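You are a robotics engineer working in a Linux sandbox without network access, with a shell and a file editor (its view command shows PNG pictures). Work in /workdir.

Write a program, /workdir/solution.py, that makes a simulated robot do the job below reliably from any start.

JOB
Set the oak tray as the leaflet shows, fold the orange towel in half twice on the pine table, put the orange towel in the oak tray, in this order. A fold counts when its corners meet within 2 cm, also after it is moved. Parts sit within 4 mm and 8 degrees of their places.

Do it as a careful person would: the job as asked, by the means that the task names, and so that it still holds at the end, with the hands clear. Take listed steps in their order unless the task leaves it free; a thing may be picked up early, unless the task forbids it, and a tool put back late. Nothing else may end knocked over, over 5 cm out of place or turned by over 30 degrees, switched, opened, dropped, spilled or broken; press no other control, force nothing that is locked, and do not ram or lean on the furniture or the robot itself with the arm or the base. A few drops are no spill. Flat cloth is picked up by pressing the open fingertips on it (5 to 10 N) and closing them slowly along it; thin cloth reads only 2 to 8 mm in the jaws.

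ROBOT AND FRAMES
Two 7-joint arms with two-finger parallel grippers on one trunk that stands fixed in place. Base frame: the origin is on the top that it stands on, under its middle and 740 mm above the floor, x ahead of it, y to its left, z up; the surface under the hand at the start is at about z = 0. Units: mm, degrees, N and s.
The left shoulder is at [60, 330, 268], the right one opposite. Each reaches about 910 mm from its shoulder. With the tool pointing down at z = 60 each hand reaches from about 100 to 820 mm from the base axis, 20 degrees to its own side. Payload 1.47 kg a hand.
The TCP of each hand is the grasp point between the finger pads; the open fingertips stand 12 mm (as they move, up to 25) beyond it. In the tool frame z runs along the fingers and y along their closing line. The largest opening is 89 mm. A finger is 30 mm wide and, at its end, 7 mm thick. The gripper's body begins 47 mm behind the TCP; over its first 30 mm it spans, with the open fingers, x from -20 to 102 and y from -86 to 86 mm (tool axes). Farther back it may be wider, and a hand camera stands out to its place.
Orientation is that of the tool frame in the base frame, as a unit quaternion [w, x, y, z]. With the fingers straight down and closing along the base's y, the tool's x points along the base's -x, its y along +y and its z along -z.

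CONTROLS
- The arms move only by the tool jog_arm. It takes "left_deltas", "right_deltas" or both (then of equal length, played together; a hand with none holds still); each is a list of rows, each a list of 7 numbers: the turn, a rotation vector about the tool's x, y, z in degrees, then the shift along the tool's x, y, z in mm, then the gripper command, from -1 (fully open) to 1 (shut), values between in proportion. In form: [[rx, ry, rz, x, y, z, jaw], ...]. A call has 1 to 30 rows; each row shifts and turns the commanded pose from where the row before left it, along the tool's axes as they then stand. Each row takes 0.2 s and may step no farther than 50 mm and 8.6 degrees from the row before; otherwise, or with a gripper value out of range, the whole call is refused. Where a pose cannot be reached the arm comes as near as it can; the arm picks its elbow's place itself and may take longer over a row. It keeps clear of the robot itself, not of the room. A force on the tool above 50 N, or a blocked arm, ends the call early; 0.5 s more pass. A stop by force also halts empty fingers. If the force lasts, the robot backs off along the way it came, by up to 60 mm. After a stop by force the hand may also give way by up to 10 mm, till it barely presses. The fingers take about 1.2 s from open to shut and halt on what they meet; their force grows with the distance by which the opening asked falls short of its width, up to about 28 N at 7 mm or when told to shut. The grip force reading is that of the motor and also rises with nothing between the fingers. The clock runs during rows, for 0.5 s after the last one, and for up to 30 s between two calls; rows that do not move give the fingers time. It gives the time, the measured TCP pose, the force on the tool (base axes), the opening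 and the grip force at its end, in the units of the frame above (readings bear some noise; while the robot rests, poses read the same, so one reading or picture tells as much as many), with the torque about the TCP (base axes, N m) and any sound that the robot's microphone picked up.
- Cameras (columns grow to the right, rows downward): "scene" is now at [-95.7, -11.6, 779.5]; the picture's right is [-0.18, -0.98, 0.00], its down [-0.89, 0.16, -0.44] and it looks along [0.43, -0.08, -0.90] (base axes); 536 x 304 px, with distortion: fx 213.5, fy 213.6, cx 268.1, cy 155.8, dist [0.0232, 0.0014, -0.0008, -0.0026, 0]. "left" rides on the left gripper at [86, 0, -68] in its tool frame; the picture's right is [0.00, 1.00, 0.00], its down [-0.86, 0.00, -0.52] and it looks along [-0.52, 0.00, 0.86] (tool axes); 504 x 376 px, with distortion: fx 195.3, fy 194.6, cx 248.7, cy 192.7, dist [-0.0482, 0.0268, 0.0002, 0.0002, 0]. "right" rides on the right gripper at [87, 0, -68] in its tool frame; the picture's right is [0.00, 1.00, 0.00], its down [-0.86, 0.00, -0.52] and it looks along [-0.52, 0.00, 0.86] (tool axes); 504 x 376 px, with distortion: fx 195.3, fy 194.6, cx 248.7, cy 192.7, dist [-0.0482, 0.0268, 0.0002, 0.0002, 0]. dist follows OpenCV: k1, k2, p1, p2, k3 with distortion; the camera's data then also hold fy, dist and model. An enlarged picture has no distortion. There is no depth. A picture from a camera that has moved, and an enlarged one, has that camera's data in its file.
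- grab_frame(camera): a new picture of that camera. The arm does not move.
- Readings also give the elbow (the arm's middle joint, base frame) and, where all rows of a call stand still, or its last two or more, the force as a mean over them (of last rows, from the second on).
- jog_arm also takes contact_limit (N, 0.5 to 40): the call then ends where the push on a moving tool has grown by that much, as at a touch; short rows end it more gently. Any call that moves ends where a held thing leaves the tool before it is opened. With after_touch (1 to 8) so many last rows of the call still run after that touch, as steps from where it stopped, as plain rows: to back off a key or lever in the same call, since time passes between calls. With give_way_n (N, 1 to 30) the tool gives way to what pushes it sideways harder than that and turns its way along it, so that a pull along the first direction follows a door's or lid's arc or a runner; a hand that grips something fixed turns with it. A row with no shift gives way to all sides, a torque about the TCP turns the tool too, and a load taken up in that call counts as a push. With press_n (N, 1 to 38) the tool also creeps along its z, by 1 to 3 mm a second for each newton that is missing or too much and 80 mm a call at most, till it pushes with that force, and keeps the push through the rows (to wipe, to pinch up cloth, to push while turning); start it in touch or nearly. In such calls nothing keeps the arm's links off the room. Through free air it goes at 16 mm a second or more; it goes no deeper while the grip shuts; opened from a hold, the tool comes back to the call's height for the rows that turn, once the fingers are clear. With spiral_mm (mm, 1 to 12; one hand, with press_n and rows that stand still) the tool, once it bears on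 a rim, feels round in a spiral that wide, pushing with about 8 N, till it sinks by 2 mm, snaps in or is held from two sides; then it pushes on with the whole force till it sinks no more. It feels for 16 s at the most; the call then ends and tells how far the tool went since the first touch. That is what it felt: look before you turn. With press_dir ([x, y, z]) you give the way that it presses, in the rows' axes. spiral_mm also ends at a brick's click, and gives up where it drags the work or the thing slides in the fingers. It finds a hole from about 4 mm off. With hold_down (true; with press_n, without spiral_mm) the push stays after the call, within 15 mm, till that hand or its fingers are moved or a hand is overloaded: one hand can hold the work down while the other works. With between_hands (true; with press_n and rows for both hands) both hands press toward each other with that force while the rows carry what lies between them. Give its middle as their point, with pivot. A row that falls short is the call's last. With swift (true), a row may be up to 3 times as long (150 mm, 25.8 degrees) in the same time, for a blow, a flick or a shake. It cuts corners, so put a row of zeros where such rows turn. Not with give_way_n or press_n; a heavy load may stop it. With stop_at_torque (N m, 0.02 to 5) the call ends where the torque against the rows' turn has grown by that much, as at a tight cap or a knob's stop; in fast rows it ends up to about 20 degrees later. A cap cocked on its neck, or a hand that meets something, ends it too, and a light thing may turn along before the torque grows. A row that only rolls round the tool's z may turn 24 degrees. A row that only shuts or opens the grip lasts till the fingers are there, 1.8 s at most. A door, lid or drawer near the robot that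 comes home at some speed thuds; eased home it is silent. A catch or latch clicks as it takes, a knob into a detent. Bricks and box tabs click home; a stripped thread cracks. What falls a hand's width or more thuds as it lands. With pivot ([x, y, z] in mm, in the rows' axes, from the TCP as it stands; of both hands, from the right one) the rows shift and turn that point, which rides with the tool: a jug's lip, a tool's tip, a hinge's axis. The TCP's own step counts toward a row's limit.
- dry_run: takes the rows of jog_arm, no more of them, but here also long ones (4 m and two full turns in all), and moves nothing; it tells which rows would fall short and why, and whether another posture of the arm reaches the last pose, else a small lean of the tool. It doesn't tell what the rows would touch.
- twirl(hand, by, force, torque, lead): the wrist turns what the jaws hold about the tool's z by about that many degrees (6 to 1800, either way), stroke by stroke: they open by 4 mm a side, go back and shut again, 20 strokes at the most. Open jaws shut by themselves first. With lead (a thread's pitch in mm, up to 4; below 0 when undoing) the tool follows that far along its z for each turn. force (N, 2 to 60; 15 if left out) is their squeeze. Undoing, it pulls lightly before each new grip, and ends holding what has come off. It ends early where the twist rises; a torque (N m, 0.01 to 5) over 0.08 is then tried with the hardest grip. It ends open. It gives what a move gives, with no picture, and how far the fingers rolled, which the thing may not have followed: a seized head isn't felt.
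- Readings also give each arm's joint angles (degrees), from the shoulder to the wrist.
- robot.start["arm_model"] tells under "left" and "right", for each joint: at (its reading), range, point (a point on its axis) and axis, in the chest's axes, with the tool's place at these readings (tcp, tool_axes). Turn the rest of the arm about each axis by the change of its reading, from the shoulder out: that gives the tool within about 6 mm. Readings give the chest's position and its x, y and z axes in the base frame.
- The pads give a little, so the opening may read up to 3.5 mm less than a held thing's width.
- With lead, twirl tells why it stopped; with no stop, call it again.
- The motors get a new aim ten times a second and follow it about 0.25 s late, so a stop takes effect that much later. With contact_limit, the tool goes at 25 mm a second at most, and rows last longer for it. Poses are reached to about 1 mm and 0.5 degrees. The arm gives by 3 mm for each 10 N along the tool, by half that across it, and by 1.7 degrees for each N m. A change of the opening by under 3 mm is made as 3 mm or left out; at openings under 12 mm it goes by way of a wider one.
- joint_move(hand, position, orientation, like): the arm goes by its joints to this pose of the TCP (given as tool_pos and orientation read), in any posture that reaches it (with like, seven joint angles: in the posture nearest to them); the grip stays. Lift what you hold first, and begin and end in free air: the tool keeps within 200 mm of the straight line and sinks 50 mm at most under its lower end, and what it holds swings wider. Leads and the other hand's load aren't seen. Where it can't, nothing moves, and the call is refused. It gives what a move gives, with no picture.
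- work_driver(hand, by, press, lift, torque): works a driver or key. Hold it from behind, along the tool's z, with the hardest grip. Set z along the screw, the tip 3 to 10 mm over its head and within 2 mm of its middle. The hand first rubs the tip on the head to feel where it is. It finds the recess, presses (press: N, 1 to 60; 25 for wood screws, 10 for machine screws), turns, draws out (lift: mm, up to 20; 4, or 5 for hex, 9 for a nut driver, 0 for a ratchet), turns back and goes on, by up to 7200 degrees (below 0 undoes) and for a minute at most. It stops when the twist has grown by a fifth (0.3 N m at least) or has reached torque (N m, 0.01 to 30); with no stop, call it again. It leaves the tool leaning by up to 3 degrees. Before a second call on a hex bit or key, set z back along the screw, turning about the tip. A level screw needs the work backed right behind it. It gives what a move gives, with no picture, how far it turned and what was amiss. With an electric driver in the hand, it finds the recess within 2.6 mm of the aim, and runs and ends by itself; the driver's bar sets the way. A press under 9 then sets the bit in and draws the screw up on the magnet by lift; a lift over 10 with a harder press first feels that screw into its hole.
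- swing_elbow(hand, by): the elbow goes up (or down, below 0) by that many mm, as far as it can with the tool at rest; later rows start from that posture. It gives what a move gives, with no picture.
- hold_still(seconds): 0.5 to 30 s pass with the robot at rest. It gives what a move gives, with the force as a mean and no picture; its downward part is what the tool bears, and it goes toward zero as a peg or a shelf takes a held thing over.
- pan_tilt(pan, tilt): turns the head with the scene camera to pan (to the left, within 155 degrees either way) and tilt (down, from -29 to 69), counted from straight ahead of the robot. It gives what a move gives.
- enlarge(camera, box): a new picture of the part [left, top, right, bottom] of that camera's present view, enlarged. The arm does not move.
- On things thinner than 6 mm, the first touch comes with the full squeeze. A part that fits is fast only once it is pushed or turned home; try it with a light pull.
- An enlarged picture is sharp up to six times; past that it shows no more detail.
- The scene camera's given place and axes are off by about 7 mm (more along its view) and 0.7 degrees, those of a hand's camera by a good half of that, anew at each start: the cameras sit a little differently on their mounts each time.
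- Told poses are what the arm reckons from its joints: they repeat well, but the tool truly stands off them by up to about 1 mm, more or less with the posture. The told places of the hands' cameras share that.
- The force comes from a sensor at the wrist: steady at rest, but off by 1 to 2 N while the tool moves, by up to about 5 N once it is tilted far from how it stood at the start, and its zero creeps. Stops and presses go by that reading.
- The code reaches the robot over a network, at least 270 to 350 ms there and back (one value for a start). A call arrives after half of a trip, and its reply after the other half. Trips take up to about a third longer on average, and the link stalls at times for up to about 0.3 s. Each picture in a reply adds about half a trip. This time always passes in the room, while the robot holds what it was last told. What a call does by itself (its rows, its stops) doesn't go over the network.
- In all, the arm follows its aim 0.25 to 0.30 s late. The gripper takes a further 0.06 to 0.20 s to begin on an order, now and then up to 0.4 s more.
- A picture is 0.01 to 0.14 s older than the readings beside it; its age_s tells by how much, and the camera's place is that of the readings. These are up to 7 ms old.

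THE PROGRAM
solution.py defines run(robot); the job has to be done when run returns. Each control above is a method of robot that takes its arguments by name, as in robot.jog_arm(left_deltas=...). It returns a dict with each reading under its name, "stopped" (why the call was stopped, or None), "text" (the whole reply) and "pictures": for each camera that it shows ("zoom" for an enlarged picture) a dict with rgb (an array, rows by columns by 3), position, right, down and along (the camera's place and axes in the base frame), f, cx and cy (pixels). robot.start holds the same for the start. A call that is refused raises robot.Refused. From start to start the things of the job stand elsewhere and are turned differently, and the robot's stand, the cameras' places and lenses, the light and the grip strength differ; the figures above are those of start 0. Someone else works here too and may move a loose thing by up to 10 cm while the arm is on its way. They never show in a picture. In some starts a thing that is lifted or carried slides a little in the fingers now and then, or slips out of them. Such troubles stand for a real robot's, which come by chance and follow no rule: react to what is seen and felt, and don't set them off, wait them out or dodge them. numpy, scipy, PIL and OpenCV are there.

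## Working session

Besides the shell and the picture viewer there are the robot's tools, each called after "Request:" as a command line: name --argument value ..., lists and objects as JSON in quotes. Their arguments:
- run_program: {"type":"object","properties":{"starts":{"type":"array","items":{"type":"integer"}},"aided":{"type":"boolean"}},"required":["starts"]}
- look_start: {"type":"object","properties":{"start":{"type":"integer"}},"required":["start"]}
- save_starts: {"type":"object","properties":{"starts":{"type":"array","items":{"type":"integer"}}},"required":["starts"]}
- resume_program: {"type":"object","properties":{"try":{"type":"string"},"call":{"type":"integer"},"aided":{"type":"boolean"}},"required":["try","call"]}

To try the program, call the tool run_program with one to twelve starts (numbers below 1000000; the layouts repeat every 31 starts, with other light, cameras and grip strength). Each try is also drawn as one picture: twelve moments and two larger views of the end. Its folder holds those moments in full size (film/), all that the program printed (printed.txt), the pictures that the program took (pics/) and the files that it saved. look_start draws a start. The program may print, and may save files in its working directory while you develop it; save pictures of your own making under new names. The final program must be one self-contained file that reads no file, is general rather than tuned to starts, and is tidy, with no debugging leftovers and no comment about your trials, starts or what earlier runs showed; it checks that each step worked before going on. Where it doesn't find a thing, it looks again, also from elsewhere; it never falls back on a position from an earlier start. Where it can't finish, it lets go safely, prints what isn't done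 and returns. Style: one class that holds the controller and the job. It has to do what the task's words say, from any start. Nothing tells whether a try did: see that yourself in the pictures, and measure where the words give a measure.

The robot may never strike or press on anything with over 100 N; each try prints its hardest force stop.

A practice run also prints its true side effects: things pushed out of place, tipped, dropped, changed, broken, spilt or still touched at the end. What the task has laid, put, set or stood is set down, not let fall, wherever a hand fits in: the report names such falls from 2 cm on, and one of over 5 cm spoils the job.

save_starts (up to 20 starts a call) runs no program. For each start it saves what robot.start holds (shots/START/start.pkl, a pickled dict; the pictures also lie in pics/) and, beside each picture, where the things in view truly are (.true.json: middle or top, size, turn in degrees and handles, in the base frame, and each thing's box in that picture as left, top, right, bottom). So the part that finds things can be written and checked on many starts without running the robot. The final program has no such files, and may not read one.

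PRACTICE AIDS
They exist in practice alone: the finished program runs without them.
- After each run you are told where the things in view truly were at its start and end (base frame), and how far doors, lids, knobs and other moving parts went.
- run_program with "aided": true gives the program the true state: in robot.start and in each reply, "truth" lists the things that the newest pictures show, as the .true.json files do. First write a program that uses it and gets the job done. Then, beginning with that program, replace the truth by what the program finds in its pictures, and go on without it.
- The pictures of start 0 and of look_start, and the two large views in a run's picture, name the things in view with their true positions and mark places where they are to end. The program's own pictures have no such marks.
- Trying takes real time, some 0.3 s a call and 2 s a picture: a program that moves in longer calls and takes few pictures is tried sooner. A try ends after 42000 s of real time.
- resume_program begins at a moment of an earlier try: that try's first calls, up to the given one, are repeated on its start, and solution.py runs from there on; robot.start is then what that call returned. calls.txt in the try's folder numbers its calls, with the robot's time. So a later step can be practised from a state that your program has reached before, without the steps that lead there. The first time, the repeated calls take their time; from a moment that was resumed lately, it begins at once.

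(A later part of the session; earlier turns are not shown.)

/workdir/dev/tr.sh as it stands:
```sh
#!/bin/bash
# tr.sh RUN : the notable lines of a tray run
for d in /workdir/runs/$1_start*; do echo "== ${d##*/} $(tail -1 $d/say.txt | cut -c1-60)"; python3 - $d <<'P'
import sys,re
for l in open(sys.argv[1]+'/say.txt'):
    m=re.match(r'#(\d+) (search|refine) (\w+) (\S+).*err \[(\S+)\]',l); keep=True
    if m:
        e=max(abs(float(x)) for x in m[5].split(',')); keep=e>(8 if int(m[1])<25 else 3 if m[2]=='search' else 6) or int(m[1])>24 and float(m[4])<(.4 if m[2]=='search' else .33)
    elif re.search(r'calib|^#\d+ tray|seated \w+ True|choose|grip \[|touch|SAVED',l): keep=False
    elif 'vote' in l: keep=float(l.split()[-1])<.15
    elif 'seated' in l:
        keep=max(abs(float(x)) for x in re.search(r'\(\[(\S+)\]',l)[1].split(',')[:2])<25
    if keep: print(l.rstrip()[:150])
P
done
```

Request:
run_program --starts '[19,12,6,7,13,25]' --aided true

```text
start 19: the program ran to its end; ended at 619 s after 331 calls; force stops 0; side effects: none; picture: runs/039_start19/film.png
truly, at the start (base frame, mm): oak tray middle [577.0, -134.0, 12.0], turned 91.0 degrees; teal miniature middle [345.0, 91.0, 44.0], turned 90.0 degrees; pink miniature middle [341.0, 215.0, 14.0], turned 0.0 degrees; yellow miniature middle [334.0, 14.0, 44.0], turned 7.0 degrees; stoneware crock middle [409.0, 62.0, 27.0], turned -56.0 degrees; wide cork middle [356.0, -57.0, 19.0], turned 180.0 degrees; china dish middle [330.0, -257.0, 20.0], turned -45.0 degrees; olive soap tablet middle [369.0, -162.0, 19.0], turned 63.0 degrees; orange towel middle [612.0, 189.0, 21.0], its own corners [[627.0, 255.0, 3.0], [500.0, 185.0, 15.0], [678.0, 117.0, 3.0], [625.0, 259.0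, 59.0]], 29% lying open; pine table top [340.0, -10.0, 0.0], turned -90.0 degrees; oak tray top [578.0, -172.0, 6.0], turned 91.0 degrees; toiletries board middle [345.0, -50.0, 4.0], turned 90.0 degrees; oak tray leaflet middle [178.0, 40.0, 133.0], turned 87.0 degrees; yellow t-shirt middle [606.0, -442.0, 31.0], its own corners (two of the hem, then the upper outer ends) [[574.0, -453.0, 9.0], [600.0, -460.0, 1.0], [664.0, -528.0, 1.0], [579.0, -342.0, 2.0]], the middle of its top edge [649.0, -425.0, 2.0], 22% lying open
truly, at the end (base frame, mm): oak tray middle [577.0, -134.0, 12.0], turned 91.0 degrees; teal miniature middle [547.0, -44.0, 42.0], turned 31.0 degrees; pink miniature middle [509.0, -44.0, 42.0], turned -128.0 degrees; yellow miniature middle [468.0, -46.0, 42.0], turned 38.0 degrees; stoneware crock middle [597.0, -43.0, 29.0], turned -85.0 degrees; wide cork middle [597.0, -42.0, 55.0], turned -179.0 degrees; china dish middle [669.0, -41.0, 18.0], turned -89.0 degrees; olive soap tablet middle [669.0, -43.0, 31.0], turned -89.0 degrees; orange towel middle [612.0, 189.0, 21.0], its own corners [[627.0, 255.0, 3.0], [500.0, 185.0, 15.0], [678.0, 117.0, 3.0], [625.0, 259.0, 59.0]], 29% lying open; pine table top [340.0, -10.0, 0.0], turned -90.0 degrees; oak tray top [578.0, -172.0, 6.0], turned 91.0 degrees; yellow t-shirt middle [606.0, -442.0, 31.0], its own corners (two of the hem, then the upper outer ends) [[574.0, -453.0, 9.0], [600.0, -460.0, 1.0], [664.0, -528.0, 1.0], [579.0, -342.0, 2.0]], the middle of its top edge [649.0, -425.0, 2.0], 22% lying open
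Trying again: stopped in row 5 (right hand): the held thing left the tool; the commanded pose is now the measured one
Trying again: the jaws did not get the soap
Trying again: the soap has moved
Trying again: the soap has moved

start 12: the program ran to its end; ended at 416 s after 211 calls; force stops 0; side effects: none; picture: runs/039_start12/film.png
truly, at the start (base frame, mm): oak tray middle [573.0, -149.0, 12.0], turned 89.0 degrees; teal miniature middle [437.0, 41.0, 14.0], turned 88.0 degrees; pink miniature middle [372.0, 213.0, 14.0], turned -1.0 degrees; yellow miniature middle [345.0, 35.0, 44.0], turned 90.0 degrees; stoneware crock middle [345.0, -30.0, 31.0], turned 90.0 degrees; wide cork middle [418.0, 107.0, 11.0], turned -75.0 degrees; china dish middle [311.0, -276.0, 19.0], turned -45.0 degrees; olive soap tablet middle [312.0, -110.0, 19.0], turned -143.0 degrees; orange towel middle [633.0, 265.0, 23.0], its own corners [[617.0, 337.0, 3.0], [528.0, 230.0, 15.0], [718.0, 216.0, 3.0], [637.0, 337.0, 79.0]], 29% lying open; pine table top [340.0, -10.0, 0.0], turned -90.0 degrees; oak tray top [572.0, -187.0, 6.0], turned 89.0 degrees; toiletries board middle [345.0, -50.0, 4.0], turned 90.0 degrees; oak tray leaflet middle [168.0, 2.0, 133.0], turned 90.0 degrees
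truly, at the end (base frame, mm): oak tray middle [573.0, -149.0, 12.0], turned 89.0 degrees; teal miniature middle [435.0, 113.0, 15.0], turned 114.0 degrees; pink miniature middle [506.0, -57.0, 42.0], turned 7.0 degrees; yellow miniature middle [467.0, -56.0, 42.0], turned 89.0 degrees; stoneware crock middle [345.0, -30.0, 31.0], turned 90.0 degrees; wide cork middle [403.0, 133.0, 11.0], turned -59.0 degrees; china dish middle [311.0, -276.0, 19.0], turned -45.0 degrees; olive soap tablet middle [312.0, -110.0, 19.0], turned -143.0 degrees; orange towel middle [633.0, 265.0, 23.0], its own corners [[617.0, 337.0, 3.0], [528.0, 230.0, 15.0], [718.0, 216.0, 3.0], [637.0, 337.0, 79.0]], 29% lying open; pine table top [340.0, -10.0, 0.0], turned -90.0 degrees; oak tray top [572.0, -187.0, 6.0], turned 89.0 degrees; toiletries board middle [345.0, -50.0, 4.0], turned 90.0 degrees; yellow t-shirt middle [606.0, -442.0, 31.0], its own corners (two of the hem, then the upper outer ends) [[574.0, -453.0, 9.0], [600.0, -460.0, 1.0], [664.0, -528.0, 1.0], [579.0, -342.0, 2.0]], the middle of its top edge [649.0, -425.0, 2.0], 22% lying open; oak tray leaflet middle [168.0, 2.0, 133.0], turned 90.0 degrees
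Trying again: stopped in row 6 (right hand): the held thing left the tool; the commanded pose is now the measured one
Trying again: there is no room to take the teal
Trying again: there is no room to take the teal

start 6: the program ran to its end; ended at 502 s after 267 calls; force stops 0; side effects: none; picture: runs/039_start6/film.png
truly, at the start (base frame, mm): oak tray middle [581.0, -158.0, 12.0], turned 90.0 degrees; teal miniature middle [386.0, -84.0, 44.0], turned 13.0 degrees; pink miniature middle [353.0, 164.0, 44.0], turned -154.0 degrees; yellow miniature middle [424.0, 103.0, 14.0], turned -90.0 degrees; stoneware crock middle [325.0, -97.0, 31.0], turned 73.0 degrees; wide cork middle [414.0, 23.0, 11.0], turned 141.0 degrees; china dish middle [325.0, -250.0, 20.0], turned 88.0 degrees; olive soap tablet middle [345.0, -164.0, 19.0], turned 90.0 degrees; orange towel middle [595.0, 190.0, 22.0], its own corners [[589.0, 261.0, 3.0], [490.0, 159.0, 14.0], [680.0, 138.0, 3.0], [594.0, 264.0, 66.0]], 27% lying open; pine table top [340.0, -10.0, 0.0], turned -90.0 degrees; oak tray top [581.0, -196.0, 6.0], turned 90.0 degrees; toiletries board middle [345.0, -50.0, 4.0], turned 90.0 degrees; oak tray leaflet middle [180.0, 36.0, 133.0], turned 89.0 degrees
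truly, at the end (base frame, mm): oak tray middle [581.0, -158.0, 12.0], turned 89.0 degrees; teal miniature middle [552.0, -68.0, 42.0], turned 13.0 degrees; pink miniature middle [515.0, -67.0, 42.0], turned -155.0 degrees; yellow miniature middle [476.0, -68.0, 42.0], turned -8.0 degrees; stoneware crock middle [603.0, -67.0, 29.0], turned 72.0 degrees; wide cork middle [603.0, -67.0, 54.0], turned 140.0 degrees; china dish middle [675.0, -69.0, 18.0], turned 89.0 degrees; olive soap tablet middle [675.0, -69.0, 31.0], turned 90.0 degrees; orange towel middle [595.0, 190.0, 22.0], its own corners [[589.0, 261.0, 3.0], [490.0, 159.0, 14.0], [680.0, 138.0, 3.0], [594.0, 264.0, 66.0]], 27% lying open; pine table top [340.0, -10.0, 0.0], turned -90.0 degrees; oak tray top [581.0, -196.0, 6.0], turned 89.0 degrees; yellow t-shirt middle [606.0, -442.0, 31.0], its own corners (two of the hem, then the upper outer ends) [[574.0, -453.0, 9.0], [600.0, -460.0, 1.0], [664.0, -528.0, 1.0], [579.0, -342.0, 2.0]], the middle of its top edge [649.0, -425.0, 2.0], 22% lying open

start 7: the program ran to its end; ended at 1060 s after 556 calls; force stops 0; side effects: none; picture: runs/039_start7/film.png
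truly, at the start (base frame, mm): oak tray middle [557.0, -189.0, 12.0], turned 88.0 degrees; teal miniature middle [424.0, 105.0, 14.0], turned -90.0 degrees; pink miniature middle [349.0, 209.0, 14.0], turned -180.0 degrees; yellow miniature middle [413.0, 9.0, 36.0], turned -60.0 degrees; stoneware crock middle [347.0, -5.0, 31.0], turned -175.0 degrees; wide cork middle [323.0, -113.0, 19.0], turned -175.0 degrees; china dish middle [345.0, -237.0, 20.0], turned 90.0 degrees; olive soap tablet middle [345.0, -164.0, 19.0], turned 90.0 degrees; orange towel middle [577.0, 176.0, 22.0], its own corners [[585.0, 240.0, 3.0], [461.0, 153.0, 9.0], [644.0, 117.0, 3.0], [594.0, 254.0, 46.0]], 29% lying open; pine table top [340.0, -10.0, 0.0], turned -90.0 degrees; oak tray top [556.0, -227.0, 6.0], turned 88.0 degrees; oak tray leaflet middle [184.0, -50.0, 133.0], turned 89.0 degrees; toiletries board middle [345.0, -50.0, 4.0], turned 90.0 degrees
truly, at the end (base frame, mm): oak tray middle [557.0, -189.0, 12.0], turned 88.0 degrees; teal miniature middle [508.0, -300.0, 20.0], turned 92.0 degrees; pink miniature middle [491.0, -97.0, 42.0], turned -29.0 degrees; yellow miniature middle [454.0, -96.0, 42.0], turned -63.0 degrees; stoneware crock middle [408.0, -11.0, 22.0], turned 109.0 degrees; wide cork middle [436.0, -2.0, 23.0], turned -124.0 degrees; china dish middle [343.0, -236.0, 20.0], turned 92.0 degrees; olive soap tablet middle [341.0, -163.0, 19.0], turned 92.0 degrees; orange towel middle [577.0, 176.0, 22.0], its own corners [[585.0, 240.0, 3.0], [461.0, 153.0, 9.0], [644.0, 117.0, 3.0], [594.0, 254.0, 46.0]], 29% lying open; pine table top [340.0, -10.0, 0.0], turned -90.0 degrees; oak tray top [556.0, -227.0, 6.0], turned 88.0 degrees; toiletries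 board middle [335.0, -49.0, 4.0], turned 92.0 degrees; oak tray leaflet middle [183.0, -50.0, 133.0], turned 89.0 degrees
Trying again: the cork does not go in
Trying again: the cork does not go in
Trying again: the cork is not to be seen
Trying again: the cork is not to be seen

start 13: the program ran to its end; ended at 703 s after 380 calls; force stops 0; side effects: none; picture: runs/039_start13/film.png
truly, at the start (base frame, mm): oak tray middle [568.0, -219.0, 12.0], turned 94.0 degrees; teal miniature middle [373.0, -93.0, 44.0], turned -162.0 degrees; pink miniature middle [423.0, 90.0, 14.0], turned -90.0 degrees; yellow miniature middle [345.0, -15.0, 44.0], turned 90.0 degrees; stoneware crock middle [420.0, -7.0, 23.0], turned 110.0 degrees; wide cork middle [345.0, -150.0, 19.0], turned 90.0 degrees; china dish middle [309.0, -315.0, 20.0], turned -123.0 degrees; olive soap tablet middle [345.0, -214.0, 19.0], turned 90.0 degrees; orange towel middle [573.0, 224.0, 22.0], its own corners [[546.0, 294.0, 3.0], [479.0, 165.0, 15.0], [667.0, 199.0, 3.0], [535.0, 279.0, 53.0]], 29% lying open; pine table top [340.0, -60.0, 0.0], turned -90.0 degrees; oak tray top [571.0, -256.0, 6.0], turned 94.0 degrees; toiletries board middle [345.0, -100.0, 4.0], turned 90.0 degrees; oak tray leaflet middle [174.0, 40.0, 133.0], turned 89.0 degrees
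truly, at the end (base frame, mm): oak tray middle [568.0, -218.0, 12.0], turned 94.0 degrees; teal miniature middle [532.0, -132.0, 42.0], turned -153.0 degrees; pink miniature middle [494.0, -133.0, 42.0], turned -64.0 degrees; yellow miniature middle [456.0, -136.0, 42.0], turned 94.0 degrees; stoneware crock middle [583.0, -126.0, 29.0], turned 116.0 degrees; wide cork middle [583.0, -126.0, 55.0], turned 96.0 degrees; china dish middle [654.0, -121.0, 18.0], turned -86.0 degrees; olive soap tablet middle [655.0, -120.0, 31.0], turned 95.0 degrees; orange towel middle [573.0, 224.0, 22.0], its own corners [[546.0, 294.0, 3.0], [479.0, 165.0, 15.0], [667.0, 199.0, 3.0], [535.0, 279.0, 53.0]], 29% lying open; pine table top [340.0, -60.0, 0.0], turned -90.0 degrees; oak tray top [571.0, -256.0, 6.0], turned 94.0 degrees; toiletries board middle [345.0, -100.0, 4.0], turned 90.0 degrees; yellow t-shirt middle [606.0, -492.0, 31.0], its own corners (two of the hem, then the upper outer ends) [[574.0, -503.0, 9.0], [600.0, -510.0, 1.0], [664.0, -578.0, 1.0], [579.0, -392.0, 2.0]], the middle of its top edge [649.0, -475.0, 2.0], 22% lying open
Trying again: the crock has moved
Trying again: the cork does not go in

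start 25: the program ran to its end; ended at 835 s after 437 calls; force stops 0; side effects: none; picture: runs/039_start25/film.png
truly, at the start (base frame, mm): oak tray middle [573.0, -186.0, 12.0], turned 91.0 degrees; teal miniature middle [384.0, 85.0, 44.0], turned 127.0 degrees; pink miniature middle [368.0, 211.0, 14.0], turned 1.0 degrees; yellow miniature middle [345.0, 35.0, 44.0], turned 90.0 degrees; stoneware crock middle [361.0, -25.0, 31.0], turned 158.0 degrees; wide cork middle [359.0, -112.0, 19.0], turned -95.0 degrees; china dish middle [345.0, -237.0, 20.0], turned 90.0 degrees; olive soap tablet middle [345.0, -164.0, 19.0], turned 90.0 degrees; orange towel middle [579.0, 283.0, 20.0], its own corners [[547.0, 348.0, 3.0], [473.0, 231.0, 15.0], [666.0, 247.0, 3.0], [636.0, 334.0, 8.0]], 31% lying open; pine table top [340.0, -10.0, 0.0], turned -90.0 degrees; oak tray top [574.0, -224.0, 6.0], turned 91.0 degrees; yellow t-shirt middle [606.0, -441.0, 31.0], its own corners (two of the hem, then the upper outer ends) [[574.0, -453.0, 9.0], [600.0, -460.0, 1.0], [664.0, -528.0, 1.0], [579.0, -342.0, 2.0]], the middle of its top edge [650.0, -425.0, 2.0], 22% lying open; oak tray leaflet middle [168.0, 41.0, 133.0], turned 91.0 degrees; toiletries board middle [345.0, -50.0, 4.0], turned 90.0 degrees
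truly, at the end (base frame, mm): oak tray middle [573.0, -186.0, 12.0], turned 91.0 degrees; teal miniature middle [542.0, -97.0, 42.0], turned 129.0 degrees; pink miniature middle [503.0, -97.0, 42.0], turned 40.0 degrees; yellow miniature middle [465.0, -98.0, 42.0], turned 89.0 degrees; stoneware crock middle [603.0, -104.0, 36.0], turned 165.0 degrees; wide cork middle [626.0, -113.0, 52.0], turned -115.0 degrees; china dish middle [345.0, -237.0, 20.0], turned 90.0 degrees; olive soap tablet middle [345.0, -164.0, 19.0], turned 90.0 degrees; orange towel middle [579.0, 283.0, 20.0], its own corners [[547.0, 348.0, 3.0], [473.0, 231.0, 15.0], [666.0, 247.0, 3.0], [636.0, 334.0, 8.0]], 31% lying open; pine table top [340.0, -10.0, 0.0], turned -90.0 degrees; oak tray top [574.0, -224.0, 6.0], turned 91.0 degrees; toiletries board middle [345.0, -50.0, 4.0], turned 90.0 degrees; oak tray leaflet middle [168.0, 41.0, 133.0], turned 91.0 degrees
Trying again: stopped in row 1 (right hand): the held thing left the tool; the commanded pose is now the measured one
Trying again: the cork is not to be seen
Trying again: the cork is not to be seen
```

```bash
cd /workdir && dev/tr.sh 039 | cut -c1-120
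```

```text
== 039_start12 #211 DEV STOP
#161 TEXT jog_arm [stopped in row 6 (right hand): the held thing left the tool; the commanded pose is now the measured o
#161 SETBACK stopped in row 6 (right hand): the held thing left the tool; the commanded pose is now the measured one
#169 search teal .38 ([435,112,16.1] y-160 t90) err [.20,-.60,1.1]  90
#181 SETBACK there is no room to take the teal
#193 SETBACK there is no room to take the teal
#211 SETBACK there is no room to take the teal
#211 DEV STOP
== 039_start13 
#60 search yellow .37 ([457,-137,44] y4 t0) err [.70,-.60,2.1]  0
#160 refine crock .08 [-15.0,-2.6,.00] .00 err [-92,-32,.70]  0
#160 SETBACK the crock has moved
#251 SETBACK the cork does not go in
#263 search cork .36 ([441,4.3,50] y4 t0) err [1.4,1.3,.90]  0
#271 refine crock .25 [-15.0,-3.9,.00] .00 err [-13.1,-3.8,-48]  1
#294 search cork .35 ([584,-126,56] y4 t0) err [1.4,.90,.70]  0
== 039_start19 #331 SAVED tray
#213 search cork .37 ([598,-42,56] y1 t0) err [-.30,-.00,.70]  0
#258 TEXT jog_arm [stopped in row 5 (right hand): the held thing left the tool; the commanded pose is now the measured o
#258 SETBACK stopped in row 5 (right hand): the held thing left the tool; the commanded pose is now the measured one
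#278 SETBACK the jaws did not get the soap
#288 SETBACK the soap has moved
#297 SETBACK the soap has moved
== 039_start25 #437 DEV STOP
#26 search board .36 ([343,-50,.00] y180 t0) err [-2.0,-.40] -.29 0
#26 search yellow .37 ([345,35,45] y0 t0) err [-.20,-.00,1.3]  0
#210 TEXT jog_arm [stopped in row 1 (right hand): the held thing left the tool; the commanded pose is now the measured o
#210 SETBACK stopped in row 1 (right hand): the held thing left the tool; the commanded pose is now the measured one
#218 search cork .24 ([628,-97,23.4] y0 t0) err [1.7,16.3,-28.6]  55
#224 search cork .21 ([623,-104,28.2] y0 t0) err [-2.6,9.4,-23.8]  55
#237 search cork .19 ([644,-115,11.1] y0 t0) err [18.1,-2.5,-41]  55
#243 search cork .19 ([624,-132,14.7] y0 t0) err [-1.5,-19.1,-37]  55
#249 search cork .19 ([612,-96,18.2] y0 t0) err [-14.4,17.1,-34]  55
#262 search cork .16 ([682,-273,8.1] y0 t0) err [56,-160,-44]  55
#268 search cork .16 ([697,-224,2.9] y0 t0) err [71,-111,-49]  55
#274 search cork .16 ([697,-225,12.8] y0 t0) err [71,-112,-39]  55
#287 search cork .15 ([449,-71,10.7] y0 t0) err [-177,42,-41]  55
#287 SETBACK the cork is not to be seen
#293 search cork .21 ([448,-74,6.0] y0 t0) err [-178,39,-46]  55
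#299 search cork .18 ([436,-87,5.8] y0 t0) err [-190,26.2,-46]  55
#312 search cork .18 ([645,-115,11.0] y0 t0) err [18.7,-2.3,-41]  55
#318 search cork .20 ([624,-132,13.3] y0 t0) err [-1.7,-19.4,-39]  55
#324 search cork .19 ([612,-96,17.4] y0 t0) err [-14.5,17.1,-35]  55
#337 search cork .15 ([682,-274,8.2] y0 t0) err [56,-161,-44]  55
#343 search cork .20 ([622,-330,8.4] y0 t0) err [-4.5,-217,-44]  55
#349 search cork .22 ([611,-330,9.3] y0 t0) err [-15.0,-217,-43]  55
#362 search cork .12 ([654,-272,15.2] y0 t0) err [28.2,-159,-37]  55
#362 SETBACK the cork is not to be seen
#368 search cork .22 ([612,-330,8.8] y0 t0) err [-14.0,-217,-43]  55
#374 search cork .17 ([572,-305,17.0] y0 t8) err [-54,-192,-35]  55
#387 search cork .20 ([644,-115,12.9] y0 t0) err [18.5,-2.4,-39]  55
#393 search cork .20 ([625,-133,13.8] y0 t0) err [-1.4,-19.7,-38]  55
#399 search cork .21 ([607,-100,25.8] y0 t0) err [-18.6,13.1,-26.2]  55
#412 search cork .15 ([448,-71,10.0] y0 t0) err [-178,42,-42]  55
#418 search cork .21 ([448,-73,3.6] y0 t0) err [-178,40,-48]  55
#424 search cork .18 ([448,-71,8.3] y0 t0) err [-178,42,-44]  55
#437 search cork .13 ([226,587,12.6] y-1 t24) err [-400,700,-39]  55
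#437 SETBACK the cork is not to be seen
#437 DEV STOP
== 039_start6 #267 SAVED tray
== 039_start7 #556 DEV STOP
#258 SETBACK the cork does not go in
#278 refine crock .33 [-16.8,-1.4,.00] .00 err [-18.2,-2.7,-44]  0
#324 SETBACK the cork does not go in
#336 search cork .27 ([445,3.0,23.5] y28 t0) err [9.2,5.0,.50]  79
#342 search cork .24 ([439,-67,9.2] y0 t0) err [3.1,-66,-13.8]  79
#355 search cork .16 ([440,-67,14.6] y0 t0) err [4.5,-65,-8.4]  79
#361 search cork .23 ([431,-2.8,25.3] y0 t0) err [-5.1,-.80,2.3]  79
#367 search cork .22 ([437,15.4,6.9] y0 t0) err [.70,17.4,-16.1]  79
#380 search cork .10 ([511,-244,3.1] y0 t0) err [75,-242,-19.9]  79
#386 search cork .11 ([503,-244,.09] y0 t0) err [67,-242,-22.9]  79
#392 search cork .12 ([510,-243,.61] y0 t0) err [74,-241,-22.4]  79
#405 search cork .17 ([507,-119,3.1] y0 t0) err [71,-117,-19.9]  79
#405 SETBACK the cork is not to be seen
#411 search cork .19 ([454,-156,3.8] y0 t0) err [18.4,-154,-19.2]  79
#417 search cork .18 ([551,-72,9.7] y0 t0) err [115,-70,-13.3]  79
#430 search cork .21 ([433,-1.9,13.6] y0 t0) err [-2.6,.10,-9.4]  79
#436 search cork .26 ([431,-1.0,20.5] y0 t0) err [-5.1,1.0,-2.5]  79
#442 search cork .25 ([432,-4.9,9.2] y0 t0) err [-4.2,-2.9,-13.8]  79
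#455 search cork .17 ([440,-67,13.2] y0 t0) err [4.3,-65,-9.8]  79
#461 search cork .24 ([448,2.3,26.5] y0 t0) err [11.9,4.3,3.5]  79
#467 search cork .20 ([432,-2.8,12.8] y0 t0) err [-4.0,-.80,-10.2]  79
#480 search cork .16 ([663,-284,3.5] y0 t0) err [227,-282,-19.5]  79
#480 SETBACK the cork is not to be seen
#487 search cork .15 ([664,-286,-1.6] y0 t0) err [228,-284,-24.6]  79
#493 search cork .18 ([665,-285,-.66] y0 t0) err [229,-283,-23.7]  79
#506 search cork .21 ([434,-2.3,16.6] y0 t0) err [-1.9,-.30,-6.4]  79
#512 search cork .25 ([432,-4.4,10.0] y0 t0) err [-4.0,-2.4,-13.0]  79
#518 search cork .24 ([431,-4.8,9.0] y0 t0) err [-4.6,-2.8,-14.0]  79
#531 search cork .17 ([507,-119,3.4] y0 t0) err [71,-117,-19.6]  79
#537 search cork .19 ([439,-68,10.2] y0 t0) err [2.8,-66,-12.8]  79
#543 search cork .18 ([500,-128,3.6] y0 t0) err [64,-126,-19.4]  79
#556 search cork .16 ([440,-67,11.9] y0 t0) err [3.8,-65,-11.1]  79
#556 SETBACK the cork is not to be seen
#556 DEV STOPTraceback (most recent call last):
  File "<stdin>", line 7, in <module>
ValueError: could not convert string to float: '[457,-137,52]'
```

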